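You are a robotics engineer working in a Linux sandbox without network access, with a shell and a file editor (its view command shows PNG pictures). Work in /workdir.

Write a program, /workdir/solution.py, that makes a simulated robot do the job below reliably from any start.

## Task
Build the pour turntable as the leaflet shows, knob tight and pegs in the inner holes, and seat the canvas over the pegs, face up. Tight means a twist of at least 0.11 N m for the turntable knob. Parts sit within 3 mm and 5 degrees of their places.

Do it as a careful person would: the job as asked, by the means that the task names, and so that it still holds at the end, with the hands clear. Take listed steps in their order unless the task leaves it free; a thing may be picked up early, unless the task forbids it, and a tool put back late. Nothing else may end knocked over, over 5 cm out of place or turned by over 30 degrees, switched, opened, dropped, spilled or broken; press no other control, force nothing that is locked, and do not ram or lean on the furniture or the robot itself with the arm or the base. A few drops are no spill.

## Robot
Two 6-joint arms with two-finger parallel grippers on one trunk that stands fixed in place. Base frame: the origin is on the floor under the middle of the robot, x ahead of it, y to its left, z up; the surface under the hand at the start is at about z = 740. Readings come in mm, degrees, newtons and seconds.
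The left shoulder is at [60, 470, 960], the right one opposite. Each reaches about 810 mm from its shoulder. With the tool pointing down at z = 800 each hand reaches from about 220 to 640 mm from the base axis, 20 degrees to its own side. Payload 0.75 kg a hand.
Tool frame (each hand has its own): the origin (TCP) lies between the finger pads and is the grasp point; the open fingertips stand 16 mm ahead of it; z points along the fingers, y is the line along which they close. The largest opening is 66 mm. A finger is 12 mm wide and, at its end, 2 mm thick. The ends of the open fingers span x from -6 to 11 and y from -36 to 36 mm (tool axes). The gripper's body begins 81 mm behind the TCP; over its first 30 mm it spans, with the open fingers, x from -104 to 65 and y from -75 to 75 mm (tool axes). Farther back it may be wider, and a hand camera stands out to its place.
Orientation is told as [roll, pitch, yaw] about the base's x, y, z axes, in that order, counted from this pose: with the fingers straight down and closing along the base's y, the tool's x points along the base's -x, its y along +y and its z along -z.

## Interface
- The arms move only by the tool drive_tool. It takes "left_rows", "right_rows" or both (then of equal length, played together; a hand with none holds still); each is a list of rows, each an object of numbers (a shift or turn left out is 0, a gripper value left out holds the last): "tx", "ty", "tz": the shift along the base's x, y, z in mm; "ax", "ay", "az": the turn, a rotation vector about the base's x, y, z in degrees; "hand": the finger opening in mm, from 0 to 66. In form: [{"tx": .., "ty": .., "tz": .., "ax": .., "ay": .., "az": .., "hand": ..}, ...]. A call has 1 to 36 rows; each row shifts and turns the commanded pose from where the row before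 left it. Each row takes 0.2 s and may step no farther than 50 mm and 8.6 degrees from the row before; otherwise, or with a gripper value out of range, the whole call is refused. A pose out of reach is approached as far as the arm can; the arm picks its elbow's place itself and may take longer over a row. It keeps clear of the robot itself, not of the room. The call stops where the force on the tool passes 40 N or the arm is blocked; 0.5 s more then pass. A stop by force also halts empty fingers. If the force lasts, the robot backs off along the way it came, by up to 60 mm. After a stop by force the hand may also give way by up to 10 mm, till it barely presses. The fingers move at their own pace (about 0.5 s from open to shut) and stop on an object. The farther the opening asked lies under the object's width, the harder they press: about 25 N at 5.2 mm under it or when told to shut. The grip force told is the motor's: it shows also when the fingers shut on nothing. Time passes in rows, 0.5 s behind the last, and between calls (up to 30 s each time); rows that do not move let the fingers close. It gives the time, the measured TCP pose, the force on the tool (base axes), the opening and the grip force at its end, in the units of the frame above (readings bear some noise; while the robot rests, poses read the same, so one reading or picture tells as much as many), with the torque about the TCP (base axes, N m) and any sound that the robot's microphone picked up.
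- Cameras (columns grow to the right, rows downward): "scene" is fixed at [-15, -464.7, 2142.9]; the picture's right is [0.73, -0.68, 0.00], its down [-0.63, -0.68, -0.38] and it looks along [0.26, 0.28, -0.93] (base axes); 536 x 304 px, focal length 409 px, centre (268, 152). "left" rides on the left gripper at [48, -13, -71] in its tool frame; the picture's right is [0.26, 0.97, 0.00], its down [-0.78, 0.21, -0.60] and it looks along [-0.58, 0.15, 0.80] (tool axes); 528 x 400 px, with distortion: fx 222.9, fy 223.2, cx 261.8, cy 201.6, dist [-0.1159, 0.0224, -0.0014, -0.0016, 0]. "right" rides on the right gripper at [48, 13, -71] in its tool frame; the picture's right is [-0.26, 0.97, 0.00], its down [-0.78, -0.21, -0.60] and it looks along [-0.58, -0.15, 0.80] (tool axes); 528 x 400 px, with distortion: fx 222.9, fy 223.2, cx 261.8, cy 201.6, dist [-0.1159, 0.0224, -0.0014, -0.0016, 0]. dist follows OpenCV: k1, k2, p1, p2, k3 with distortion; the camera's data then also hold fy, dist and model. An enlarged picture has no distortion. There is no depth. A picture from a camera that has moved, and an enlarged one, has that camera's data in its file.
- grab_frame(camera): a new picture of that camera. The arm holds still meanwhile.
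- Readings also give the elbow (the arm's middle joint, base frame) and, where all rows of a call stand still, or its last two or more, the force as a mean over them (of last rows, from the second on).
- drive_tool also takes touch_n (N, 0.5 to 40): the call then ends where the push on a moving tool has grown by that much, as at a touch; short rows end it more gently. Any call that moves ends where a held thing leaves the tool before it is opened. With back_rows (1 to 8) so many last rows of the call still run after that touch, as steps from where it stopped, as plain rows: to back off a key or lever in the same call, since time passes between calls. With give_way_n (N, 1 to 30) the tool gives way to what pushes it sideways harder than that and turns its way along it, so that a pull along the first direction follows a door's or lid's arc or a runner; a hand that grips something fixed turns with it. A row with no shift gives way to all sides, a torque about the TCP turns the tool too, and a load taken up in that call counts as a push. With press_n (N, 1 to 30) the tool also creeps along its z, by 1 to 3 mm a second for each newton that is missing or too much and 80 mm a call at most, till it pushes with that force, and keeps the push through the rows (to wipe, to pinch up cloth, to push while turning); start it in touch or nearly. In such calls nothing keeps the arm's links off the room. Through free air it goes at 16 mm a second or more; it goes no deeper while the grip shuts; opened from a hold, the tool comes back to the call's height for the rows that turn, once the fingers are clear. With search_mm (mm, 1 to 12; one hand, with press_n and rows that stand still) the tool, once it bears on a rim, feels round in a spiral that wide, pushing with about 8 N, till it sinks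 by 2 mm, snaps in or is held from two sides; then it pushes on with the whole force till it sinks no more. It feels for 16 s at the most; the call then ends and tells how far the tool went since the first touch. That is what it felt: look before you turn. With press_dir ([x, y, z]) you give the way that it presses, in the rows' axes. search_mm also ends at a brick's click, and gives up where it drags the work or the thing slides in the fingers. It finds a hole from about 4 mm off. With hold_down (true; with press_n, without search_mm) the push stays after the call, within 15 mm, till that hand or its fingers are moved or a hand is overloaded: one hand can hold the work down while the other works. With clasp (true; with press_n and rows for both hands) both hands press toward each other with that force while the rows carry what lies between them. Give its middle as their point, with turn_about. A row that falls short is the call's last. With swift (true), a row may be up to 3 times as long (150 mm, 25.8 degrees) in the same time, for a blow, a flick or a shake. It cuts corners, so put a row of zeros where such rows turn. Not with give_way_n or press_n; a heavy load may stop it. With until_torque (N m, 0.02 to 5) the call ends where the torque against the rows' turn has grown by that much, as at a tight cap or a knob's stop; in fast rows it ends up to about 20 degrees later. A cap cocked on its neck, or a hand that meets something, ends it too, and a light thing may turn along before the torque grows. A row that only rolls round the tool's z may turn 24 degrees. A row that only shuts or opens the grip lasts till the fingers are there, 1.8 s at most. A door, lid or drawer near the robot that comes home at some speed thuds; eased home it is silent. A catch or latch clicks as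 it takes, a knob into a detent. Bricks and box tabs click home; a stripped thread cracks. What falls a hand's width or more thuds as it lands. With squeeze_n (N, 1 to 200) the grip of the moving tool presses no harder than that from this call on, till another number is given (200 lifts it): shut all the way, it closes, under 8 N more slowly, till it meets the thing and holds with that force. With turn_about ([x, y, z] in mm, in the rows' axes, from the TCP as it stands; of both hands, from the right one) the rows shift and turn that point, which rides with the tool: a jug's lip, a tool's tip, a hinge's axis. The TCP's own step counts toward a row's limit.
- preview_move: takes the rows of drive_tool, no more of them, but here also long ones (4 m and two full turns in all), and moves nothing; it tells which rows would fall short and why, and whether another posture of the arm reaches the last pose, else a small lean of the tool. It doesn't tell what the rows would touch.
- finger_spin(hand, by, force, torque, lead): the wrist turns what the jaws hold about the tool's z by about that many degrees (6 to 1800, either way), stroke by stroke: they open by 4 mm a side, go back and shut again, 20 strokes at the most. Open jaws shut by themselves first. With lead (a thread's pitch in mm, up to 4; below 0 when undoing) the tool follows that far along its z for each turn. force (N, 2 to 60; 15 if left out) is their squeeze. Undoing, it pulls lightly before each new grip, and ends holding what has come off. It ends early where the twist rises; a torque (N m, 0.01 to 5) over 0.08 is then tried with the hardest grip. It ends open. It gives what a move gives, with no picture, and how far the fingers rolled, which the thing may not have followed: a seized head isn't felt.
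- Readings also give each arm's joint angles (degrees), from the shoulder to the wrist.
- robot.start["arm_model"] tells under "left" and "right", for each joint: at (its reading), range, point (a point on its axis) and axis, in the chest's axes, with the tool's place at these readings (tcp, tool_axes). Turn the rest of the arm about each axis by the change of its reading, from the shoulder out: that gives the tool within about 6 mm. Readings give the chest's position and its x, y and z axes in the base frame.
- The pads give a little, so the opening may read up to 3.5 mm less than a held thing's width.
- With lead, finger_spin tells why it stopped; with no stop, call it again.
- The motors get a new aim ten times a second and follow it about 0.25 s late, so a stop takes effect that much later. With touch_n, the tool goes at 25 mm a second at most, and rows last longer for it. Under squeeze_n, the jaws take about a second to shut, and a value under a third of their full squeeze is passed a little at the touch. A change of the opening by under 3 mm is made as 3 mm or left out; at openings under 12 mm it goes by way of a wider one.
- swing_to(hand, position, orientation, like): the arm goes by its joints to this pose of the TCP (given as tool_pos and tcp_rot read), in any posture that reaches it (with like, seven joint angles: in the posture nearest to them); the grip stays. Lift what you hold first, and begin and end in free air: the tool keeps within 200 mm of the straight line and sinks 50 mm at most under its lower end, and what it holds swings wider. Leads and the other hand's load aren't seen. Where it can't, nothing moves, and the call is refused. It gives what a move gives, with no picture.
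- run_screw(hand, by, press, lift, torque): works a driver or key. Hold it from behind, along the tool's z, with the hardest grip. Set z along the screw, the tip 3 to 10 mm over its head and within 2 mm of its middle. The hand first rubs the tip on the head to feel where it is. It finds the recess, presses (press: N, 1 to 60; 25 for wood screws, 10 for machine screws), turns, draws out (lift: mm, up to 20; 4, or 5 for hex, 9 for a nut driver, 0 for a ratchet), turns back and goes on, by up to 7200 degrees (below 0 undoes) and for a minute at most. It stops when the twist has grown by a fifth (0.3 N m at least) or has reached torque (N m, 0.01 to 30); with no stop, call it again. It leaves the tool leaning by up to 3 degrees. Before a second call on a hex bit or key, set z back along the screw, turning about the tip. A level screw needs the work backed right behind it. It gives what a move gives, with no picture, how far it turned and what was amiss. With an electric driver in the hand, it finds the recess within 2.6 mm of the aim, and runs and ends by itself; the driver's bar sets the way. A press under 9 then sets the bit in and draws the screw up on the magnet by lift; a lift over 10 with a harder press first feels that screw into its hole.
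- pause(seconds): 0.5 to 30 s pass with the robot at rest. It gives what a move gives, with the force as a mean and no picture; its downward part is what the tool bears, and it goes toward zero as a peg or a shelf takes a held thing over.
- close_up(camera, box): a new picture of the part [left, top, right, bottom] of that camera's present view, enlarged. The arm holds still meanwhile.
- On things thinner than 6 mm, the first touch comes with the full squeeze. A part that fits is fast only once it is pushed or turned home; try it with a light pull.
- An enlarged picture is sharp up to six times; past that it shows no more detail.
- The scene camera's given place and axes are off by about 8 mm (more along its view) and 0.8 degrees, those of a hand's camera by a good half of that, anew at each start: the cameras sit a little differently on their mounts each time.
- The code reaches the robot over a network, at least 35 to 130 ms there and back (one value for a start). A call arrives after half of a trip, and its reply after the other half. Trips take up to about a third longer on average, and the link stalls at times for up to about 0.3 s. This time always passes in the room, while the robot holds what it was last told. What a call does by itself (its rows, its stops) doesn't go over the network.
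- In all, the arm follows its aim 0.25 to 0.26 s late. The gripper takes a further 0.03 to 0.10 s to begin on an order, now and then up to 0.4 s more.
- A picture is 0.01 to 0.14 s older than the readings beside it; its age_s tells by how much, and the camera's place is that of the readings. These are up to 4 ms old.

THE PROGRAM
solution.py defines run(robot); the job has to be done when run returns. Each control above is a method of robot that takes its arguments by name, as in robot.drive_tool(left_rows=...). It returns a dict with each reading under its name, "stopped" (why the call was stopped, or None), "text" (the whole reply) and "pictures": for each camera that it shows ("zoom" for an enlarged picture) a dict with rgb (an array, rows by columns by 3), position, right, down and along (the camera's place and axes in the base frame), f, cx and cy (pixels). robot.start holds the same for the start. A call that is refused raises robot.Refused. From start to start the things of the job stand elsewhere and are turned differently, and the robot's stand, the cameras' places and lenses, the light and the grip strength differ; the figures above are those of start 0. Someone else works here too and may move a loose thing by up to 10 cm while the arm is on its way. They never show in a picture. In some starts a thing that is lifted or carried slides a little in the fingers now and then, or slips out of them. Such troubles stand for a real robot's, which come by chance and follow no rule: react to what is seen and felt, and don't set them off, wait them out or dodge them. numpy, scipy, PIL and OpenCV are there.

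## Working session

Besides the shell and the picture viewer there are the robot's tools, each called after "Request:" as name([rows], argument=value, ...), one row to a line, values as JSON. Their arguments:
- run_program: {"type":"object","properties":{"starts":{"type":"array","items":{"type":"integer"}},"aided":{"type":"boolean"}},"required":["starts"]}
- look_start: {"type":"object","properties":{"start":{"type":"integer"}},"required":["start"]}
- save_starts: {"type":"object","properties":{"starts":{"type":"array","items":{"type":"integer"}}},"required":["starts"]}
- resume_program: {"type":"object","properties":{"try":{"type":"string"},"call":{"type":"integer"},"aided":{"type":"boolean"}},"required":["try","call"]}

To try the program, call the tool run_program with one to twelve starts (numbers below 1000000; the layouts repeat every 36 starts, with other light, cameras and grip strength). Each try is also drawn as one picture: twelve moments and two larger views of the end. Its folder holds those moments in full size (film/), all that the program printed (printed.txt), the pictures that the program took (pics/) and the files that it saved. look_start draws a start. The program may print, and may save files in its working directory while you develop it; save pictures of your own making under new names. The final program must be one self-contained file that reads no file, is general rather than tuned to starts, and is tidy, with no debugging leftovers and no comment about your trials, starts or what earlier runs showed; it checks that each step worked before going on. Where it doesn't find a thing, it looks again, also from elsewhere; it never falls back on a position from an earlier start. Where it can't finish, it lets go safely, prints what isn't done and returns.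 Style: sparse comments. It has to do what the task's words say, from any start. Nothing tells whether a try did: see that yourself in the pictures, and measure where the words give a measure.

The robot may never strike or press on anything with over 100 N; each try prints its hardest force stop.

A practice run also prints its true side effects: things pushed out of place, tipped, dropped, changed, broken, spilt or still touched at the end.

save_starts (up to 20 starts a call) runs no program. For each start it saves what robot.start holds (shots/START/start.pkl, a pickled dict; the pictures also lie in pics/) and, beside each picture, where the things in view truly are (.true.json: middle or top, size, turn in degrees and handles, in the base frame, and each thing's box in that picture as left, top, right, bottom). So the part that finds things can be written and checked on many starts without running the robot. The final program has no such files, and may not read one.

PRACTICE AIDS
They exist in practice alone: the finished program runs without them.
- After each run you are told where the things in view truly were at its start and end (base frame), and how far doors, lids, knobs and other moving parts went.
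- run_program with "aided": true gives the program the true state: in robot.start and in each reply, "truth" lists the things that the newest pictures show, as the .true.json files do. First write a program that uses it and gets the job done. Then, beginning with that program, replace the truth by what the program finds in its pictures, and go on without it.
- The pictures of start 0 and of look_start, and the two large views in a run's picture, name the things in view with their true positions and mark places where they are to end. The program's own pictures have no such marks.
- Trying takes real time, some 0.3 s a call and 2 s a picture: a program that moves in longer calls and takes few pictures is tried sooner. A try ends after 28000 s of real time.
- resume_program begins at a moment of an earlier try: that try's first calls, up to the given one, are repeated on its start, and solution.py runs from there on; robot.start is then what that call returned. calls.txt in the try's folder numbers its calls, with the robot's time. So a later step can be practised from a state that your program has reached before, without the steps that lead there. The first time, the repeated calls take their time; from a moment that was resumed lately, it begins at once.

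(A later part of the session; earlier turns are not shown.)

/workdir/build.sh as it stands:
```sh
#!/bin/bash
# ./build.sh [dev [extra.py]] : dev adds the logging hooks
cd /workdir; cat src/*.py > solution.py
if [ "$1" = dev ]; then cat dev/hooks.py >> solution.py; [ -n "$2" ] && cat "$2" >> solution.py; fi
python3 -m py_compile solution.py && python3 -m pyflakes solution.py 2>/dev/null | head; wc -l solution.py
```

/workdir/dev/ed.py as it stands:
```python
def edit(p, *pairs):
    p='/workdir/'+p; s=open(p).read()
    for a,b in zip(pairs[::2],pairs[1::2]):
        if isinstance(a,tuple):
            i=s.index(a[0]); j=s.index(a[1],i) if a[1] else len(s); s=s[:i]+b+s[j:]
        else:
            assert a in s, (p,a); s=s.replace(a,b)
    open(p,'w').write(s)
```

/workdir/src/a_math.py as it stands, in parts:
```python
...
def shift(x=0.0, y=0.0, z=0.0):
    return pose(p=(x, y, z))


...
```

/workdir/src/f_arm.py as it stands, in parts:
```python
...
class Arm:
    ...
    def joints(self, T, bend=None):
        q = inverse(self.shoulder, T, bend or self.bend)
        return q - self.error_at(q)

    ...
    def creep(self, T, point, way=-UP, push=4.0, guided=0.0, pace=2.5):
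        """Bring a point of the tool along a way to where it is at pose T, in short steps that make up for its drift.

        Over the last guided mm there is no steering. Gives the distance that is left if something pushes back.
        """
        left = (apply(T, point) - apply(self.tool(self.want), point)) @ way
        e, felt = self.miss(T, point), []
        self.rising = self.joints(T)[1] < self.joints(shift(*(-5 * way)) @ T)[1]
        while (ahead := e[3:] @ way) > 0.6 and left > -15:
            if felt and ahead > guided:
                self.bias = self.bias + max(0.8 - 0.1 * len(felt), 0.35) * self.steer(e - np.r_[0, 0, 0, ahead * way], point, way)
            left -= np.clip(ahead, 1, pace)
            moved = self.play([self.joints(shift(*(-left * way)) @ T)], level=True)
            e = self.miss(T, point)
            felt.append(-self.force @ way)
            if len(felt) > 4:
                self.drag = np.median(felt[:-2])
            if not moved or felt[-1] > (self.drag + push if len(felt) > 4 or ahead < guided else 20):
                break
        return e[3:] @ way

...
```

```bash
cd /workdir && cat src/i_job.py; cat dev/x3.py; cat dev/hooks.py
```

```text
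# ---------------------------------------------------------------- the job

# Height of each part's underside on the spindle, and the part that it is lined up with.
STACK = {'bearing': (29, 'base'), 'hub': (40.7, 'base'), 'blue arm': (67.4, 'hub'), 'silver arm': (67.4, 'blue arm'),
         'collar': (79.4, 'base'), 'knob': (91.4, 'base')}


class Job(Handler):
    def prepare(self):
        for arm in self.arms:
            arm.glide([arm.joints(shift(z=max(1020 - arm.pose[2, 3], 0)) @ arm.pose), arm.park], hand=OPEN)
        for arm in self.arms:
            arm.swing(arm.park)
        base, canvas, hub = (self.part[kind] for kind in ('base', 'canvas', 'hub'))
        self.search([base, canvas])
        self.calibrate(self.right, [(base, 240), (base, 220), (base, 240), (base, 200), (base, 240)])
        self.calibrate(self.left, [(canvas, 300), (canvas, 280), (base, 260), (canvas, 280), (base, 240)])
        self.survey()

    def attempt(self, step, *args, tries=6):
        """Repeat a step until it has worked."""
        for left in reversed(range(tries)):
            try:
                return step(*args)
            except (Trouble, self.robot.Refused) as trouble:
                if not left:
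                    raise
                print(f'Trying again: {trouble}.')
                self.recover()

    def recover(self):
        for arm in self.arms:
            if arm.held:
                thing = arm.held
                bodies, spots = self.world.bodies(), self.free_spots(thing)
                costs = [cost + self.effort(arm, T @ inv(thing.local), bodies, arm.opening, 30, 45) for cost, T in spots]
                self.set_down(arm, spots[np.argmin(costs)][1])

    def look_near(self, arm, T, thing, sigma, focus=None):
        """Measure a part of the turntable from pose T, or from as near to it as the held thing allows."""
        bodies, views = self.world.bodies(), []
        for dx, dy in itertools.product(range(-90, 91, 30), repeat=2):
            q = arm.joints(shift(dx, dy) @ T, 1)
            if arm.strain(q) < np.inf and self.room(arm, arm.tool(q), bodies, 12, load=arm.load) > 10:
                views.append((np.hypot(dx, dy) / 100 + 4 * max(0.55 - self.shows(arm, q, thing, focus), 0), q))
        for _, q in sorted(views, key=lambda view: view[0])[:2]:
            self.go(arm, q=q)
            sight = self.see(arm, thing, sigma, focus=focus)
            if sight:
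                mark = Mark(shift(*sight.pose[:2, 3], thing.pose[2, 3]) @ spin(z=yaw_of(sight.pose)), spread(0.3, 60, 60, 0.6))
                self.world.add_view(mark, arm, sight.q, sight.seen, sight.info)
                self.world.adjust()
                self.follow(thing, mark.pose)
                top = apply(mark.pose, (0, 0, thing.shape.high[2]))
                return shift(*top[:2], thing.pose[2, 3]) @ spin(z=yaw_of(mark.pose))
        self.part['base'].checked = False
        raise Trouble(f'the {thing.kind} is no longer where it was')

    def follow(self, thing, T):
        """Take over the place and the turn that were measured on a part of the turntable."""
        base, hub = self.part['base'], self.part['hub']
        if thing is not base:
            hub.local = hub.local @ spin(z=wrap(yaw_of(T) - yaw_of(thing.pose)))
        if thing is base or norm(T[:2, 3] - base.pose[:2, 3]) > 1.5:
            base.rest(shift(*T[:2, 3], TABLE) @ spin(z=yaw_of(base.pose)))
            base.checked = True

    def seats(self, kind):
        """The poses in which a part may sit on the spindle, with their costs."""
        height, support = STACK[kind]
        yaws = {'blue arm': range(0, 360, 90), 'silver arm': (90, 270)}.get(kind, range(0, 360, 15))
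        T = shift(*self.part['base'].pose[:2, 3], TABLE + height) @ spin(z=yaw_of(self.part[support].pose))
        return [(0, T @ spin(z=yaw * DEG)) for yaw in yaws]

    def base_spot(self):
        """Where the base should stand so that both arms reach it, and the loose things in its way there."""
        base, shoulders = self.part['base'], [arm.shoulder[:2] for arm in self.arms]
        loose = [thing for thing in self.world.standing() if thing.kind in LOOSE and thing.mark]
        room = self.free_room([thing for thing in self.world.things if thing in loose or thing is base or thing.holder])
        start = base.pose[:2, 3]
        spots = np.array([start, *itertools.product(range(280, 600, 8), range(-330, 100, 8))])
        way = spots - start
        cost = ((np.maximum(norm(spots - shoulders[1]) - 530, 0) / 22) ** 2 + norm(way) / 100 + (norm(way) > 0)
                + (np.maximum(norm(spots - shoulders[0]) - 650, 0) / 50) ** 2)
        cost += 100 * (room(start + np.linspace(0, 1, 20)[:, None, None] * way).min(0) < min(88, room(start) - 2))
        for kind, wanted in (('canvas', 165), ('leaflet', 135)):
            if self.part[kind].mark:
                P = apply(inv(self.part[kind].pose), np.c_[spots, np.full(len(spots), self.part[kind].pose[2, 3] + 5)])
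                cost += (np.maximum(wanted - self.part[kind].shape.solids[0].distance(P), 0) / 20) ** 2
        blocked = []
        for thing in loose:
            P = apply(thing.pose, thing.shape.cloud)[:, None, :2] - start
            along = np.clip((P * way).sum(2) / (norm(way) ** 2 + 1e-9), 0, 1)
            blocked.append((norm(P - along[..., None] * way).min(0) < np.minimum(95, norm(P).min() - 2)))
            cost += 1.5 * blocked[-1] + 0.5 * (norm(P - way).min(0) < 125)
        k = cost.argmin()
        return spots[k], [thing for thing, hit in zip(loose, blocked) if hit[k]]

    def place_base(self):
        """Slide the base, which is too heavy to lift, to where the knob and the canvas can be put on."""
        base = self.part['base']
        for _ in range(10):
            if not base.checked:
                self.inspect(base)
            start, (spot, blockers) = base.pose[:2, 3], self.base_spot()
            if norm(spot - start) < 12:
                return
            if blockers:
                if not blockers[0].checked:
                    self.inspect(blockers[0])
                self.move_aside(blockers[0], (start, spot))
                continue
            goals = [(8 * (1 - share), shift(*(spot - start) * share) @ base.pose) for share in (1, 0.7, 0.4)]
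            hold = self.plan(base, goals, self.arms, 0, limit=40)
            if hold is None:
                break
            self.take(base, hold)
            arm = hold.arm
            arm.straight(shift(*(hold.goal[:2, 3] - base.pose[:2, 3])) @ arm.tool(arm.want), 6)
            base.rest(self.resting(base, base.pose))
            self.release(arm, hold.opening, stand_off(base))
        raise Trouble('the base could not be brought within reach')

    def turn_table(self, angle):
        """Turn the cross of arms by the end of one of them."""
        centre, best = self.part['base'].pose[:3, 3], (np.inf,)
        turned = lambda a: shift(*centre) @ spin(z=a) @ shift(*-centre)
        bars = [bar for bar in (self.part['blue arm'], self.part['silver arm']) if self.is_on(bar)]
        bodies = self.world.bodies([thing for thing in self.world.things if thing in bars or thing.holder in bars])
        for bar, end, lean, arm in itertools.product(bars, (0, np.pi), (0, 15, 30), self.arms):
            for flip in (0, np.pi):
                R = facing(yaw_of(bar.pose) + end + flip, lean * np.cos(flip) * DEG)
                T = pinch(R, apply(bar.pose @ spin(z=end), (121, 0, 7)), bar.pose[2, 3])
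                cost = max(self.effort(arm, turned(angle * t) @ T, bodies, 44, 50, 0) for t in (0, 0.33, 0.67, 1))
                roll = arm.joints(turned(angle) @ T, 1)[5] - arm.joints(T, 1)[5]
                best = min(best, (cost + 100 * (abs(roll) > np.pi), arm, T, bar), key=lambda way: way[0])
        if best[0] > 50:
            raise Trouble('the turntable cannot be turned')
        _, arm, T, bar = best
        self.go(arm, T @ shift(z=-55), width=44)
        arm.straight(T, 5)
        arm.fingers(14)
        arm.play([arm.joints(turned(a) @ T) for a in np.linspace(0, angle, int(abs(angle) / (2.5 * DEG)) + 2)[1:]])
        self.release(arm, 44, 55)
        self.part['hub'].local = self.part['hub'].local @ spin(z=angle)
        self.look_near(arm, arm.tool(arm.want), bar, spread(0.5, 8, 2, 1))

    @staticmethod
    def is_on(thing):
        return isinstance(thing.holder, Thing)

    def fetch(self, thing, goals, arms, rise):
        """Pick a thing up so that it can be put at one of the goals; make room or shift it if there is no such hold."""
        for _ in range(4):
            if not thing.checked:
                self.inspect(thing)
            hold = self.plan(thing, goals(), arms, rise)
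            if hold:
                self.pick(thing, hold)
                return hold
            if self.is_on(self.part['blue arm']) and not self.holds(thing, self.arms, True):
                self.turn_table(40 * DEG)
            else:
                self.move_aside(thing)
        raise Trouble(f'there is no way to bring the {thing.kind} to its place')

    def fit_on(self, hold, support, entry, focus=None):
        """Line the held thing up with a part of the turntable and lower it. Gives its goal and its height over that."""
        arm, thing, relative = hold.arm, hold.arm.held, inv(support.pose) @ hold.goal
        over = lambda goal: shift(z=entry + 25) @ goal @ inv(thing.local)
        sigma = spread(0.3, 0.1 if support.kind == 'base' else 5, 1.5, 0.5)
        for _ in range(3):
            goal = self.look_near(arm, over(support.pose @ relative), support, sigma, focus) @ relative
            self.go(arm, over(goal))
            self.see_held(arm)
            height = self.sink(arm, goal, entry, 5)
            if height < 3:
                return goal
            arm.straight(over(shift(*(thing.pose - goal)[:2, 3]) @ goal), 5)
            self.see_held(arm)
        raise Trouble(f'the {thing.kind} stuck {height:.0f} mm above its seat')

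    def stack(self, kind):
        thing, base, (seat, support) = self.part[kind], self.part['base'], STACK[kind]
        if not base.checked:
            self.inspect(base)
        hold = self.fetch(thing, lambda: self.seats(kind), [self.right], TIP_TOP - seat + 25)
        goal = self.fit_on(hold, self.part[support], TIP_TOP - seat)
        holder = self.part['hub'] if 'arm' in kind else base
        thing.fix(holder, inv(holder.pose) @ shift(*base.pose[:2, 3], goal[2, 3]) @ spin(z=yaw_of(goal)))
        self.release(hold.arm, hold.opening, TIP_TOP - seat + 20)

    def free_holes(self):
        holes = [(self.part[kind], x) for kind in ('blue arm', 'silver arm') for x in (-INNER_HOLE, INNER_HOLE)]
        return [(bar, x) for bar, x in holes if not any(peg.holder is bar and peg.local[0, 3] * x > 0 for peg in self.pegs)]

    def set_peg(self, peg):
        goals = lambda: [(0, bar.pose @ shift(x, 0, 12 - STEM) @ spin(z=yaw * DEG))
                         for bar, x in self.free_holes() for yaw in range(0, 360, 20)]
        hold = self.fetch(peg, goals, self.arms, 35)
        bar, x = min(self.free_holes(), key=lambda hole: norm(apply(hole[0].pose, (hole[1], 0, 0)) - hold.goal[:3, 3]))
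        focus = np.vstack([circle(4.5, 12, 8, x)[0], [(x + dx, y, 12) for dx in (-30, 30) for y in (-10, 10)]])
        self.fit_on(hold, bar, STEM, focus)
        peg.fix(bar, shift(x, 0, 12 - STEM))
        self.release(hold.arm, hold.opening, 50)


def run(robot):
    job = Job(robot)
    job.prepare()
    job.attempt(job.place_base)
    for kind in list(STACK)[:5]:
        job.attempt(job.stack, kind, tries=3)
    for peg in sorted(job.pegs, key=lambda peg: -peg.pose[1, 3]):
        job.attempt(job.set_peg, peg, tries=3)
def shot(arm, name, P=None, margin=25):
    pic, _ = arm.snap(apply(arm.pose, [(0, 0, 10), (10, 20, 16), (-10, -20, 16)]) if P is None else P, margin)
    cv2.imwrite(f"x_{_S['n']:04d}_{name}.jpg", pic.rgb[..., ::-1])
def tr(name): return [(t['centre'], t['yaw'], t['tilt']) for t in _S['truth'] if t['name'] == _NM[name]]
def experiment(robot):
    job = Job(robot); job.prepare(); job.attempt(job.place_base)
    for kind in list(STACK)[:5]: job.attempt(job.stack, kind, tries=3)
    knob, base, arm = job.part['knob'], job.part['base'], job.right
    hold = job.fetch(knob, lambda: job.seats('knob'), [arm], 35)
    relative = inv(base.pose) @ hold.goal
    goal = job.look_near(arm, shift(z=35) @ hold.goal @ inv(knob.local), base, spread(0.3, 0.1, 1.5, 0.5)) @ relative
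    job.go(arm, shift(z=35) @ goal @ inv(knob.local)); job.see_held(arm)
    h = job.sink(arm, goal, -10, 3); shot(arm, 'touch'); _log('height', h, 'local', knob.local[:3, 3], tr('knob'), arm.q / DEG)
    for by in (180, 360, 720, 1440, 720):
        r = arm.note(robot.finger_spin(hand='right', by=by, lead=1.25, torque=0.2)); shot(arm, 'spin'); _log(arm.pose[:3, 3], arm.q / DEG, arm.width, tr('knob'), tr('base'), tr('blue arm'))
    _log(r['text'][:900])
    knob.fix(base, shift(z=91.4)); arm.held = None
    arm.restart(arm.q); arm.straight(shift(z=60) @ arm.pose); arm.swing(arm.want); shot(arm, 'after', apply(knob.pose, knob.shape.P), 15)
    for peg in sorted(job.pegs, key=lambda peg: -peg.pose[1, 3]): job.attempt(job.set_peg, peg, tries=3)


# ================================================================ dev hooks
import pickle as _pk, time as _time, traceback as _tb, os as _os
np.set_printoptions(precision=1, suppress=True, linewidth=200)
_NM = {'base': 'turntable base', 'bearing': 'thrust bearing', 'hub': 'turntable hub', 'blue arm': 'blue turntable arm', 'silver arm': 'silver turntable arm',
       'collar': 'brass collar', 'peg': 'canvas peg', 'canvas': 'class canvas', 'knob': 'turntable knob'}
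_H = {'base': 50, 'bearing': 6, 'hub': 16.5, 'blue arm': 6, 'silver arm': 6, 'collar': 6, 'peg': 22, 'canvas': 8.5, 'knob': 7}
_S = dict(n=0, truth=[], f=None, depth=0, pic=None, k=0, clock=0, fits=[], t0=_time.time(), job=None, last=None)
def _log(*a):
    _S['f'].write(f"{_S['n']:4d} " + ' ' * _S['depth'] + ' '.join(str(x) for x in a) + '\n'); _S['f'].flush()
def _err(kind, T):
    c = [t for t in _S['truth'] if t['name'] == _NM.get(kind)]
    if not c: return ''
    m = apply(T, (0, 0, _H[kind])); t = min(c, key=lambda t: norm(m - t['centre']))
    per = 180 if 'arm' in kind else 90 if kind in ('hub', 'canvas') else 0
    return f"err {m - t['centre']}" + (f" yaw {wrap(yaw_of(T) / DEG - t['yaw'], per):.1f}" if per else '') + f" tilt {tilt_of(T) / DEG:.1f}/{t['tilt']}"
class _Robot:
    def __init__(s, r): s._r = r; s.start = r.start; s.Refused = r.Refused; _S['truth'] = r.start.get('truth', [])
    def __getattr__(s, name):
        f = getattr(s._r, name)
        def call(**k):
            t0 = _time.time()
            try: r = f(**k); _S['in'] = _S.get('in', 0) + _time.time() - t0
            except s._r.Refused as e: _log('REFUSED', name, e); raise
            _S['n'] += 1; _S['clock'] = r.get('clock', _S['clock']); _S['last'] = r
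            if r.get('truth'): _S['truth'] = r['truth']
            if r.get('stopped'): _log('STOPPED', r['stopped'])
            extra = [l for l in r['text'].split('\n') if any(w in l.lower() for w in ('sound', 'heard', 'thud', 'click', 'short', 'left the', 'slip'))]
            if extra or name == 'finger_spin': _log('TEXT', extra if name != 'finger_spin' else [l for l in r['text'].split('\n') if not l.startswith(('left_', 'right_', 'chest', 'truth'))][:6])
            return r
        return call
def _wrap(cls, name, after=None, before=None):
    f = getattr(cls, name)
    def g(s, *a, **k):
        if before: _log(name, before(s, *a, **k)); _S['depth'] += 1
        try: r = f(s, *a, **k)
        except Trouble as e:
            if not getattr(e, 'seen', 0): _log('TROUBLE', e); e.seen = 1
            raise
        finally: _S['depth'] -= bool(before)
        if after:
            t = after(s, r, *a, **k)
            if t: _log(name, t)
        return r
    setattr(cls, name, g)
_locate = locate
def locate(picture, shape, expected, cov, hidden):
    fit = _locate(picture, shape, expected, cov, hidden); _S['fits'].append((picture, shape, expected, cov, hidden, fit)); return fit
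def _overlay(kind):
    fits, _S['fits'] = _S['fits'], []
    if not fits: return 'no picture'
    picture, shape, expected, cov, hidden, fit = max(fits, key=lambda f: f[5].share if f[5] else -1)
    im = cv2.resize(picture.rgb[..., ::-1], None, fx=1.5, fy=1.5, interpolation=cv2.INTER_CUBIC); keep = None
    for T, col in ((expected, (0, 0, 255)),) + (((fit.pose, (0, 255, 0)),) if fit else ()):
        P = apply(T, shape.seen_from(inv(T)[:3, 3])[0]); hid = hidden(P); uv = (picture.project(P[~hid]) + .5) * 1.5 - .5
        for u, v in uv[::1 if col[1] else 3]: cv2.circle(im, (int(np.clip(u, -99, 9999) * 16), int(np.clip(v, -99, 9999) * 16)), 12, col, -1, cv2.LINE_AA, 4)
    _os.makedirs('ov', exist_ok=True); nm = f"ov/{_S['n']:04d}_{kind.replace(' ', '')}"
    cv2.imwrite(nm + '.jpg', im)
    T = fit.pose if fit else expected; P = shape.edges_from(inv(T)[:3, 3])[0]
    _pk.dump(dict(rgb=picture.rgb, f=picture.f, centre=picture.centre, expected=expected, cov=cov, pose=fit and fit.pose, share=fit and fit.share, kind=kind,
                  hiders=getattr(hidden, 'others', None)), open(nm + '.pkl', 'wb'))
    return f"share {fit.share:.2f} n {fit.count} d {norm(fit.pose[:3, 3]):.0f} off {norm(gap(expected, fit.pose)[3:]):.1f}" if fit else 'no fit'
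_hider = Worker.hider
def _hider2(s, arm, q, thing):
    h = _hider(s, arm, q, thing); o = h.__closure__[0].cell_contents
    names = {id(v): k for k, v in SHAPES.items()}
    h.others = [(M, names.get(id(sh), round(arm.width)), g) for M, sh, g in o]; return h
Worker.hider = _hider2
_wrap(Worker, 'see', lambda s, r, arm, thing, *a, **k: f"{arm.name[0]} {thing.kind} {_overlay(thing.kind)} " + (_err(thing.kind, r.pose) if r else 'FAILED') +
      (f" moved {gap(thing.local, inv(arm.pose) @ r.pose) * (57.3, 57.3, 57.3, 1, 1, 1)}" if r and thing.holder is arm else ''))
_wrap(Worker, 'see_fingers', lambda s, r, arm: f"{_overlay('fingers')} cam {arm.errors[12:] * (57.3, 57.3, 57.3, 1, 1, 1)}")
_wrap(Worker, 'learn', lambda s, r, arm, thing, *a, **k: f"{thing.kind} {thing.pose[:3, 3]} {_err(thing.kind, thing.pose)}")
_wrap(Worker, 'calibrate', lambda s, r, arm, *a: f"{arm.name} dq {arm.errors[:6] / DEG} sag {(arm.errors[6:12] / DEG).round(2).tolist()}", lambda s, arm, *a: arm.name)
_wrap(Worker, 'read_map', lambda s, r, *a: ' '.join(f"{t.kind[:4]}{t.middle[:2].round().astype(int).tolist() if t.known else '?'}" for t in s.world.things if t.kind not in ('platform', 'battens') and t.holder is None))
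_wrap(Worker, 'inspect', None, lambda s, t: t.kind)
_lean = lambda T: np.degrees(np.arccos(-T[2, 2]))
_wrap(Handler, 'plan', lambda s, r, thing, *a, **k: f"{thing.kind} " + (f"{r.arm.name} cost {r.cost:.1f} lean {_lean(r.tool):.0f} open {r.opening} q {(r.arm.joints(r.tool, 1) / DEG).round()} -> {r.goal[:3, 3].round()} q {(r.arm.joints(r.goal @ inv(thing.pose) @ r.tool, 1) / DEG).round()}" if r else 'none'))
_wrap(Handler, 'take', lambda s, r, thing, hold: f"width {hold.arm.width}")
_wrap(Handler, 'move_aside', None, lambda s, t, *a: t.kind)
_note = Arm.note
def _note2(s, reply):
    aim = getattr(s, 'aim', None); r = _note(s, reply)
    if aim is not None: _S.setdefault('joints', []).append((_S['n'], s.side, inverse(s.shoulder, aim, s.bend), s.q, s.want, s.force, _S['clock'], s.held and s.held.kind))
    return r
Arm.note = _note2
_creep = Arm.creep
def _creep2(s, T, point, way=-UP, **k):
    t = []; play = s.play
    def play2(*a, **kk):
        r = play(*a, **kk); e = s.miss(T, point); ah = e[3:] @ way
        t.append((ah, norm(e[3:] - ah * way), -s.force @ way, norm(s.force - (s.force @ way) * way), norm(e[:3]) / DEG)); return r
    s.play = play2
    try: r = _creep(s, T, point, way, **k)
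    finally: del s.play
    if t:
        t = np.array(t); g = k.get('guided', 0); i = max(np.searchsorted(-t[:, 0], -g) - 1, 0); f = lambda v: ' '.join(f'{x:.1f}' for x in v)
        _log(f"creep -> {r:.1f} n {len(t)} entry: lat {f(t[max(i - 2, 0):i + 1, 1])} ang {t[i, 4]:.1f} F0 {np.median(t[:i + 1, 2]):.1f} after: maxlat {t[i:, 1].max():.1f} maxFxy {t[i:, 3].max():.1f} maxF {t[i:-2, 2].max(initial=0):.1f} end F {f(t[-3:, 2])}")
        _S.setdefault('creeps', []).append((_S['n'], t))
    return r
Arm.creep = _creep2
_rub = Arm.rub
def _rub2(s, point, *a, **k):
    t = []; play = s.play; p0 = apply(s.pose, point)
    def play2(*a, **kk):
        r = play(*a, **kk); d = apply(s.pose, point) - p0; t.append(f'({d[0]:.1f},{d[1]:.1f},{d[2]:.1f}|{s.force[2]:.0f})'); return r
    s.play = play2
    try: r = _rub(s, point, *a, **k)
    finally: del s.play
    _log('rub', r, ' '.join(t)); return r
Arm.rub = _rub2
_wrap(Job, 'attempt', None, lambda s, step, *a, **k: f"{step.__name__} {[getattr(x, 'kind', x) for x in a]} t={_S['clock']:.0f} real={_time.time() - _S['t0']:.0f}")
_wrap(Job, 'base_spot', lambda s, r: f"{s.part['base'].pose[:2, 3]} -> {r[0]} {[t.kind for t in r[1]]}")
_wrap(Job, 'turn_table', None, lambda s, a: a / DEG)
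_init = Job.__init__
def _init2(s, robot): _init(s, robot); _S['job'] = s
Job.__init__ = _init2
_run = run
def run(robot):
    _S.update(n=0, depth=0, t0=_time.time(), f=open('log.txt', 'w'))
    try: globals().get('experiment', _run)(_Robot(robot))
    except Exception as e: _log('CRASH', repr(e), [(f.name, f.lineno) for f in _tb.extract_tb(e.__traceback__) if f.name != 'g']); print(repr(e)[:200])
    _pk.dump(_S.pop('joints', 0), open('joints.pkl', 'wb')); _pk.dump(_S.pop('creeps', 0), open('creeps.pkl', 'wb'))
    _log('END', f"t={_S['clock']:.0f} real={_time.time() - _S['t0']:.0f} in calls {_S['in']:.0f}")
```

```bash
cd /workdir && python3 - <<'E'
exec(open('/workdir/dev/ed.py').read())
edit('src/f_arm.py', "self.rising = self.joints(T)[1] < self.joints(shift(*(-5 * way)) @ T)[1]", "self.rising = bool(self.joints(T)[1] < self.joints(shift(*(-5 * way)) @ T)[1])")
E
./build.sh dev dev/x3.py; cat src/c_shapes.py src/e_world.py
```

```text
1854 solution.py


# ---------------------------------------------------------------- shapes

class Solid:
    """A convex body."""

    def __init__(self, corners):
        self.corners = np.array(corners, float)
        planes = np.unique(ConvexHull(self.corners).equations.round(5), axis=0)
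        self.normals, self.offsets = planes[:, :3].T, planes[:, 3]

    def distance(self, P):
        return (P @ self.normals + self.offsets).max(-1)

    def blocks(self, eye, P, grow):
        a, b = eye @ self.normals + self.offsets - grow, P @ self.normals + self.offsets - grow
        t = a / np.where(np.abs(a - b) < 1e-9, 1e-9, a - b)
        enter = np.where(a > 0, np.where(b < 0, t, 2), 0).max(1)
        return enter < np.where((a <= 0) & (b > 0), t, 1).min(1)


def circle(r, z, n, x=0.0, y=0.0):
    a = np.arange(n) * 2 * np.pi / n
    return np.c_[x + r * np.cos(a), y + r * np.sin(a), z + 0 * a], np.c_[-np.sin(a), np.cos(a), 0 * a]


def line(a, b, n):
    a, b = np.array(a, float), np.array(b, float)
    return a + (np.arange(n)[:, None] + 0.5) / n * (b - a), np.tile(unit(b - a), (n, 1))


def drum(r, z0, z1, top=None):
    n = 40 if r > 20 else 20
    return Solid(np.r_[circle(r, z0, n)[0], circle(top or r, z1, n)[0]])


def block(x, y, z):
    return Solid(list(itertools.product(x, y, z)))


class Shape:
    """Solids, and edges: rings (r, z, points, fillet[, x, y]), flanks (r, z0, z1, points), lines (a, b, points)."""

    def __init__(self, solids, rings=(), flanks=(), lines=()):
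        self.solids, self.flanks = solids, flanks
        edges = [circle(*ring[:3], *ring[4:]) for ring in rings] + [line(*ends) for ends in lines]
        edges = edges or [(solid.corners, solid.corners) for solid in solids]
        self.P, self.D = (np.vstack(part) for part in zip(*edges))
        self.fillet = np.zeros(len(self.P))
        fillets = [ring[3] for ring in rings for _ in range(ring[2])]
        self.fillet[:len(fillets)] = fillets
        self.cloud = np.vstack([self.P[::3]] + [solid.corners for solid in solids])
        self.radius, self.low, self.high = norm(self.cloud).max(), self.cloud.min(0), self.cloud.max(0)

    def hides(self, eye, P, grow):
        hidden = np.zeros(len(P), bool)
        for solid in self.solids:
            hidden |= solid.blocks(eye, P, grow)
        return hidden

    def edges_from(self, eye):
        """All edge points and their directions, and which of them show."""
        side = unit(np.cross(self.D, self.P - eye))
        facing = (side * (unit(self.P * (1, 1, 0)) + np.sign(self.fillet)[:, None] * UP)).sum(1)
        edges = [(self.P + (np.abs(self.fillet) * np.sign(facing))[:, None] * side, self.D)]
        shows = [(self.fillet == 0) | (np.abs(facing) > 0.95)]
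        distance, bearing = norm(eye[:2]), np.arctan2(eye[1], eye[0])
        for (r, z0, z1, n), way in itertools.product(self.flanks, (-1, 1)):
            a = bearing + way * np.arccos(min(r / distance, 1))
            edges.append(line((r * np.cos(a), r * np.sin(a), z0), (r * np.cos(a), r * np.sin(a), z1), n))
            shows.append(np.full(n, distance > 1.5 * r))
        P, D = (np.vstack(part) for part in zip(*edges))
        return P, D, np.concatenate(shows) & ~self.hides(eye, P, -0.25)

    def seen_from(self, eye):
        P, D, shows = self.edges_from(eye)
        return P[shows], D[shows]


def outline_of(corners, z, n):
    return [((*corners[i - 1], z), (*corners[i], z), n) for i in range(len(corners))]


SIGNS = ((1, 1), (1, -1), (-1, -1), (-1, 1))
TIP_TOP, INNER_HOLE, STEM, CANVAS_REST = 100.0, 92.8, 10.4, 45.0


def base_shape():
    return Shape([drum(79, 1, 18.8), drum(15, 10, 28.9), drum(5, 20, 91), drum(4, 88, 99)],
                 rings=[(77, 16.7, 120, 3), (77, 4.7, 60, -3), (15, 28.9, 30, 0), (3, TIP_TOP, 16, 0), (5, 91, 16, 0)],
                 flanks=[(5, 30, 88, 18), (80, 5, 16, 2)])


def ring_shape(r, bore):
    return Shape([drum(r, 0, 12)], [(r, 12, 60, 0), (r, 0, 60, 0), (bore, 12, 30, 0)], [(r, 1, 11, 6)])


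def hub_shape(boss=27.0, flange=9.0, top=27.0, bore=5.4, near=11.3, far=18.5):
    lugs = [[(s * near, t * near), (s * far, t * near), (s * far, t * far), (s * near, t * far)] for s, t in SIGNS]
    return Shape([drum(55, 1, flange), drum(boss, 0, top)]
                 + [block((s * near, s * far), (t * near, t * far), (20, 33)) for s, t in SIGNS],
                 rings=[(55, flange, 80, 0), (55, 1, 50, 0), (boss, top, 50, 0), (bore, top, 20, 0)],
                 flanks=[(boss, 12, 24, 4)], lines=[edge for lug in lugs for edge in outline_of(lug, 33, 4)])


def bar_shape(notch_up, notch=10.5, bore=6.0, hole=4.5, inner=INNER_HOLE, outer=118.2):
    top = 6 if notch_up else 12
    lines = []
    for s, t in SIGNS:
        lines += [((s * notch, t * 10, z), (s * 130, t * 10, z), n) for z, n in ((12, 30), (0, 12))]
    for s in (-1, 1):
        lines += [((s * 130, -10, 12), (s * 130, 10, 12), 8), ((-notch, s * 10, top), (notch, s * 10, top), 6)]
        lines += [((s * notch, -10, 12), (s * notch, 10, 12), 8)] * notch_up
    solids = [block((s * notch, s * 130), (-10, 10), (0, 12)) for s in (-1, 1)]
    return Shape(solids + [block((-12, 12), (-10, 10), (top - 6, top))], lines=lines,
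                 rings=[(bore, top, 24, 0)] + [(hole, 12, 20, 0, x, 0) for x in (-outer, -inner, inner, outer)])


def peg_shape(r=11.5, low=STEM, high=34.4, pin=40.9, thin=4.0, stem=4.0):
    return Shape([drum(r, low, high - 0.5), drum(thin, 0, pin), drum(thin, pin, 44, 0.5)],
                 rings=[(r - 0.8, high - 0.8, 50, 0.8), (r, low, 50, 0), (thin, pin, 14, 0), (thin, high, 14, 0),
                        (stem, 1, 12, 0)],
                 flanks=[(r, 13, 31, 12), (thin, 35, 40, 3), (stem, 2, 9, 4)])


def canvas_shape(half=101.5, low=0.0, high=17.0):
    square = [(s * half, t * half) for s, t in SIGNS]
    return Shape([block((-half, half), (-half, half), (0, 17))],
                 lines=outline_of(square, high, 50) + outline_of(square, low, 25))


SHAPES = {
    'base': base_shape(),
    'bearing': ring_shape(17, 5.5),
    'hub': hub_shape(),
    'blue arm': bar_shape(True),
    'silver arm': bar_shape(False),
    'collar': ring_shape(13, 5.45),
    'knob': Shape([drum(17, 1.3, 12.5), drum(16, 12.5, 14, 15.7)],
                  [(15.7, 14, 60, 0), (17.05, 12.5, 60, 0.002), (17.05, 1.3, 60, 0)], [(17.05, 2, 11, 6)]),
    'peg': peg_shape(),
    'canvas': canvas_shape(),
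    'battens': Shape([block((-110, 110), (s * 41, s * 59), (0, 45)) for s in (-1, 1)]),
    'rack': Shape([block((-100, 100), (-16, 16), (0, 15))]),
    'leaflet': Shape([Solid([(x, y, z) for y in (-215, 215) for x, z in ((-3, 0), (200, 0), (180, 270), (200, 270))])]),
    'platform': Shape([block((-300, 160), (-650, 650), (0, 105))]),
}

PAD = 4.5
# Along a finger: z, x from, x to, thickness.
FINGER = ((16, -0.5, 9.5, 2), (0, -6, 13, 7), (-20, -13, 17, 13), (-40, -20, 23, 21), (-76, -29, 29, 23))


def finger_edges(width):
    lines = []
    for s in (-1, 1):
        y = width / 2 + 0.2
        lines += [((0.6, s * y, 16), (8.4, s * y, 16), 8),
                  ((-1.09, s * (y + 0.19), 14), (-10.75, s * (y + 2.82), -14), 16),
                  ((9.8, s * (y + 2.14), 14), (14.4, s * (y + 12.33), -9), 16)]
    return Shape([], lines=lines)


@functools.lru_cache(None)
def finger_shape(width):
    return Shape([Solid([(x, s * (width / 2 + y), z) for z, x0, x1, thick in FINGER[i:i + 2]
                         for x in (x0, x1) for y in (0, thick)]) for s in (-1, 1) for i in range(4)])


@functools.lru_cache(None)
def hand_points(side, width):
    """Points on a hand's surface in its tool frame, and the extra room that each needs."""
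    points = []
    for z, s in itertools.product((16, 11, 5, -2, -10, -20, -30, -42, -54, -66), (-1, 1)):
        x0, x1, thick = (np.interp(-z, [-row[0] for row in FINGER], [row[k] for row in FINGER]) for k in (1, 2, 3))
        points += [(x, s * (width / 2 + y), z, max(-z / 20, 0))
                   for x in np.linspace(x0, x1, 3 if z > -25 else 5) for y in (0, thick)]
    for x, y, z in (((-32, 32), (-75, 75), (-78, -105)), ((-107, -50), (-25, 25), (-95, -142)),
                    ((40, 65), (-side * 27, side), (-62, -92)), ((-32, 32), (-32, 32), (-140, -235))):
        grid = [np.linspace(a, b, int(abs(b - a) / 18) + 2) for a, b in (x, y, z)]
        points += [(*p, 5) for p in itertools.product(*grid) if p[0] in x or p[1] in y or p[2] == z[0]]
    points = np.array(points)
    return points[:, :3], points[:, 3]


# ---------------------------------------------------------------- what is known of the room

def spread(tilt, yaw, across, height):
    """Standard deviations about and along the room's axes, from degrees and mm."""
    return np.array([tilt * DEG, tilt * DEG, yaw * DEG, across, across, height])


def turned_cov(R, sigma):
    """Covariance, in the axes R, of standard deviations that are given in the outer axes."""
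    A = np.kron(np.eye(2), R.T)
    return A @ np.diag(np.square(sigma)) @ A.T


class Mark:
    """A thing's pose on the table for as long as it stays put, with every view of it."""

    def __init__(self, T, sigma):
        self.pose, self.first, self.cov = T, T, turned_cov(T[:3, :3], sigma)
        self.prior = np.linalg.inv(self.cov)
        self.views = []


class Thing:
    def __init__(self, kind):
        self.kind, self.shape = kind, SHAPES[kind]
        self.mark = self.holder = self.local = None
        self.checked = False

    @property
    def known(self):
        return self.mark is not None or self.holder is not None

    @property
    def pose(self):
        return self.mark.pose if self.holder is None else self.holder.pose @ self.local

    @property
    def middle(self):
        return apply(self.pose, (0, 0, {'peg': 22, 'base': 35, 'hub': 15}.get(self.kind, 8)))

    def rest(self, T, sigma=spread(0.2, 60, 60, 0.4)):
        self.mark, self.holder, self.checked = Mark(T, sigma), None, False

    def fix(self, holder, local):
        self.mark, self.holder, self.local = None, holder, local


class SceneCamera:
    name, sigma = 'scene', np.array([0.8 * DEG] * 3 + [8, 8, 14])

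    def __init__(self, data):
        self.told = axes_pose(data['right'], data['down'], data['along'], data['position'])
        self.errors = np.zeros(6)

    def camera(self, q=None):
        return self.told @ step(self.errors)

    def twists(self, q):
        return frame_twists(self.camera())


def frame_twists(T):
    """The turn, and the shift at the room's origin, for each of a frame's six ways to move."""
    R = T[:3, :3].T
    return np.block([[R, np.cross(T[:3, 3], R)], [0 * R, R]])


class World:
    """The things' poses, and the errors of the arms and cameras, fitted to all views together."""

    def __init__(self, eyes):
        self.eyes, self.things, self.marks, self.finger_views = eyes, [], [], []
        ends = np.cumsum([len(eye.sigma) for eye in eyes])
        self.columns = {eye: np.arange(end - len(eye.sigma), end) for eye, end in zip(eyes, ends)}
        self.sigma = np.concatenate([eye.sigma for eye in eyes])
        self.cov = np.diag(self.sigma ** 2)

    @staticmethod
    def slopes(eye, q, T):
        """How a pose T, as the eye sees it, changes with the eye's errors."""
        twists, R = eye.twists(q), T[:3, :3]
        return -np.c_[twists[:, :3] @ R, (np.cross(twists[:, :3], T[:3, 3]) + twists[:, 3:]) @ R].T

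    def doubt(self, eye, q, T):
        J, k = self.slopes(eye, q, T), self.columns[eye]
        return J @ self.cov[np.ix_(k, k)] @ J.T

    def add_view(self, mark, eye, q, seen, info):
        if mark not in self.marks:
            self.marks.append(mark)
        mark.views.append((eye, q, seen, info))

    def adjust(self, rounds=3):
        n = len(self.sigma)
        for _ in range(rounds):
            H, g = np.zeros((n + 6 * len(self.marks),) * 2), np.zeros(n + 6 * len(self.marks))

            def add(k, J, miss, info):
                info = info / (1 + miss @ info @ miss / 25)
                H[np.ix_(k, k)] += J.T @ info @ J
                g[k] += J.T @ info @ miss

            H[:n, :n] = np.diag(self.sigma ** -2)
            g[:n] = np.concatenate([eye.errors for eye in self.eyes]) / self.sigma ** 2
            for arm, seen, info in self.finger_views:
                T = arm.pose
                add(self.columns[arm][-6:], self.slopes(arm, arm.q, T)[:, -6:], gap(seen, inv(arm.camera()) @ T), info)
            for i, mark in enumerate(self.marks):
                k = n + 6 * i + np.arange(6)
                H[np.ix_(k, k)] += mark.prior
                g[k] += mark.prior @ gap(mark.first, mark.pose)
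                for eye, q, seen, info in mark.views:
                    add(np.r_[self.columns[eye], k], np.c_[self.slopes(eye, q, mark.pose), np.eye(6)],
                        gap(seen, inv(eye.camera(q)) @ mark.pose), info)
            cov = np.linalg.inv(H)
            x = -cov @ g
            for eye in self.eyes:
                eye.errors = eye.errors + x[self.columns[eye]]
            for i, mark in enumerate(self.marks):
                k = slice(n + 6 * i, n + 6 * i + 6)
                mark.pose, mark.cov = mark.pose @ step(x[k]), cov[k, k]
        self.cov = cov[:n, :n]

    def standing(self, skip=()):
        return [thing for thing in self.things if thing.known and thing not in skip and not isinstance(thing.holder, Arm)]

    def bodies(self, skip=()):
        """What stands in the room, ready for clearances()."""
        return [(inv(thing.pose), thing.pose[:3, 3], thing.shape) for thing in self.standing(skip)]


def clearances(bodies, points, room, far):
    """The distance from the points to each body that is nearer than far."""
    found = [far]
    low, high = points.min(0), points.max(0)
    for into, origin, shape in bodies:
        if norm(origin - np.clip(origin, low, high)) < shape.radius + far + 5:
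            P = apply(into, points)
            near = ((P > shape.low - far - 5) & (P < shape.high + far + 5)).all(1)
            if near.any():
                found.append(min((solid.distance(P[near]) - room[near]).min() for solid in shape.solids))
    return np.array(found)
```

Request:
run_program(starts=[1,6], aided=true)

```text
start 1: the program ran to its end; ended at 763 s after 442 calls; force stops 0; side effects: none; picture: runs/023_start1/film.png
truly, at the start (base frame, mm): turntable base middle [393.0, 32.0, 790.0], turned 105.0 degrees; thrust bearing middle [575.0, -123.0, 746.0], turned -6.0 degrees; turntable hub middle [388.0, -199.0, 756.0], turned 90.0 degrees; blue turntable arm middle [267.0, -273.0, 746.0], turned -92.0 degrees; silver turntable arm middle [305.0, -350.0, 746.0], turned -90.0 degrees; brass collar middle [531.0, -186.0, 746.0], turned 136.0 degrees; canvas peg middle [257.0, 413.0, 762.0], turned 86.0 degrees; canvas peg middle [269.0, 329.0, 762.0], turned 87.0 degrees; canvas peg middle [272.0, 269.0, 762.0], turned 144.0 degrees; canvas peg middle [257.0, -17.0, 762.0], turned -114.0 degrees; class canvas middle [415.0, 260.0, 793.0], turned -90.0 degrees; turntable knob middle [560.0, -276.0, 747.0], turned -72.0 degrees
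truly, at the end (base frame, mm): turntable base middle [386.0, -27.0, 790.0], turned 126.0 degrees; turntable hub middle [386.0, -27.0, 797.0], turned 97.0 degrees; blue turntable arm middle [386.0, -27.0, 813.0], turned -83.0 degrees; silver turntable arm middle [386.0, -27.0, 813.0], turned -173.0 degrees; canvas peg middle [398.0, -117.0, 836.0], turned 146.0 degrees; canvas peg middle [269.0, 329.0, 762.0], turned 87.0 degrees; canvas peg middle [272.0, 269.0, 762.0], turned 144.0 degrees; canvas peg middle [257.0, -17.0, 762.0], turned -114.0 degrees; class canvas middle [415.0, 260.0, 793.0], turned -90.0 degrees; turntable knob middle [386.0, -27.0, 845.0], turned 62.0 degrees
Trying again: the peg cannot be reached.
Trying again: the peg cannot be reached.
Trouble('the peg cannot be reached')

start 6: the program ran to its end; ended at 806 s after 481 calls; force stops 0; side effects: none; picture: runs/023_start6/film.png
truly, at the start (base frame, mm): turntable base middle [484.0, -90.0, 790.0], turned -80.0 degrees; thrust bearing middle [635.0, -426.0, 746.0], turned -132.0 degrees; turntable hub middle [552.0, -255.0, 756.0], turned 2.0 degrees; blue turntable arm middle [358.0, -185.0, 746.0], turned -92.0 degrees; silver turntable arm middle [512.0, -465.0, 746.0], turned -111.0 degrees; brass collar middle [649.0, -305.0, 746.0], turned 158.0 degrees; canvas peg middle [360.0, 370.0, 762.0], turned -99.0 degrees; canvas peg middle [373.0, 242.0, 762.0], turned 58.0 degrees; canvas peg middle [335.0, 185.0, 767.0], turned -90.0 degrees; canvas peg middle [345.0, 49.0, 762.0], turned -71.0 degrees; class canvas middle [515.0, 210.0, 793.0], turned -90.0 degrees; turntable knob middle [638.0, -137.0, 747.0], turned 104.0 degrees
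truly, at the end (base frame, mm): turntable base middle [477.0, -93.0, 790.0], turned -80.0 degrees; turntable hub middle [477.0, -93.0, 797.0], turned 24.0 degrees; blue turntable arm middle [476.0, -92.0, 813.0], turned -65.0 degrees; silver turntable arm middle [477.0, -92.0, 813.0], turned -155.0 degrees; brass collar middle [477.0, -93.0, 825.0], turned -89.0 degrees; canvas peg middle [559.0, -55.0, 836.0], turned -13.0 degrees; canvas peg middle [373.0, 242.0, 762.0], turned 58.0 degrees; canvas peg middle [335.0, 185.0, 767.0], turned -90.0 degrees; canvas peg middle [345.0, 49.0, 762.0], turned -71.0 degrees; class canvas middle [515.0, 210.0, 793.0], turned -90.0 degrees; turntable knob middle [477.0, -93.0, 845.0], turned 155.0 degrees
Trying again: the peg cannot be reached.
Trying again: the peg cannot be reached.
Trouble('the peg cannot be reached')
```

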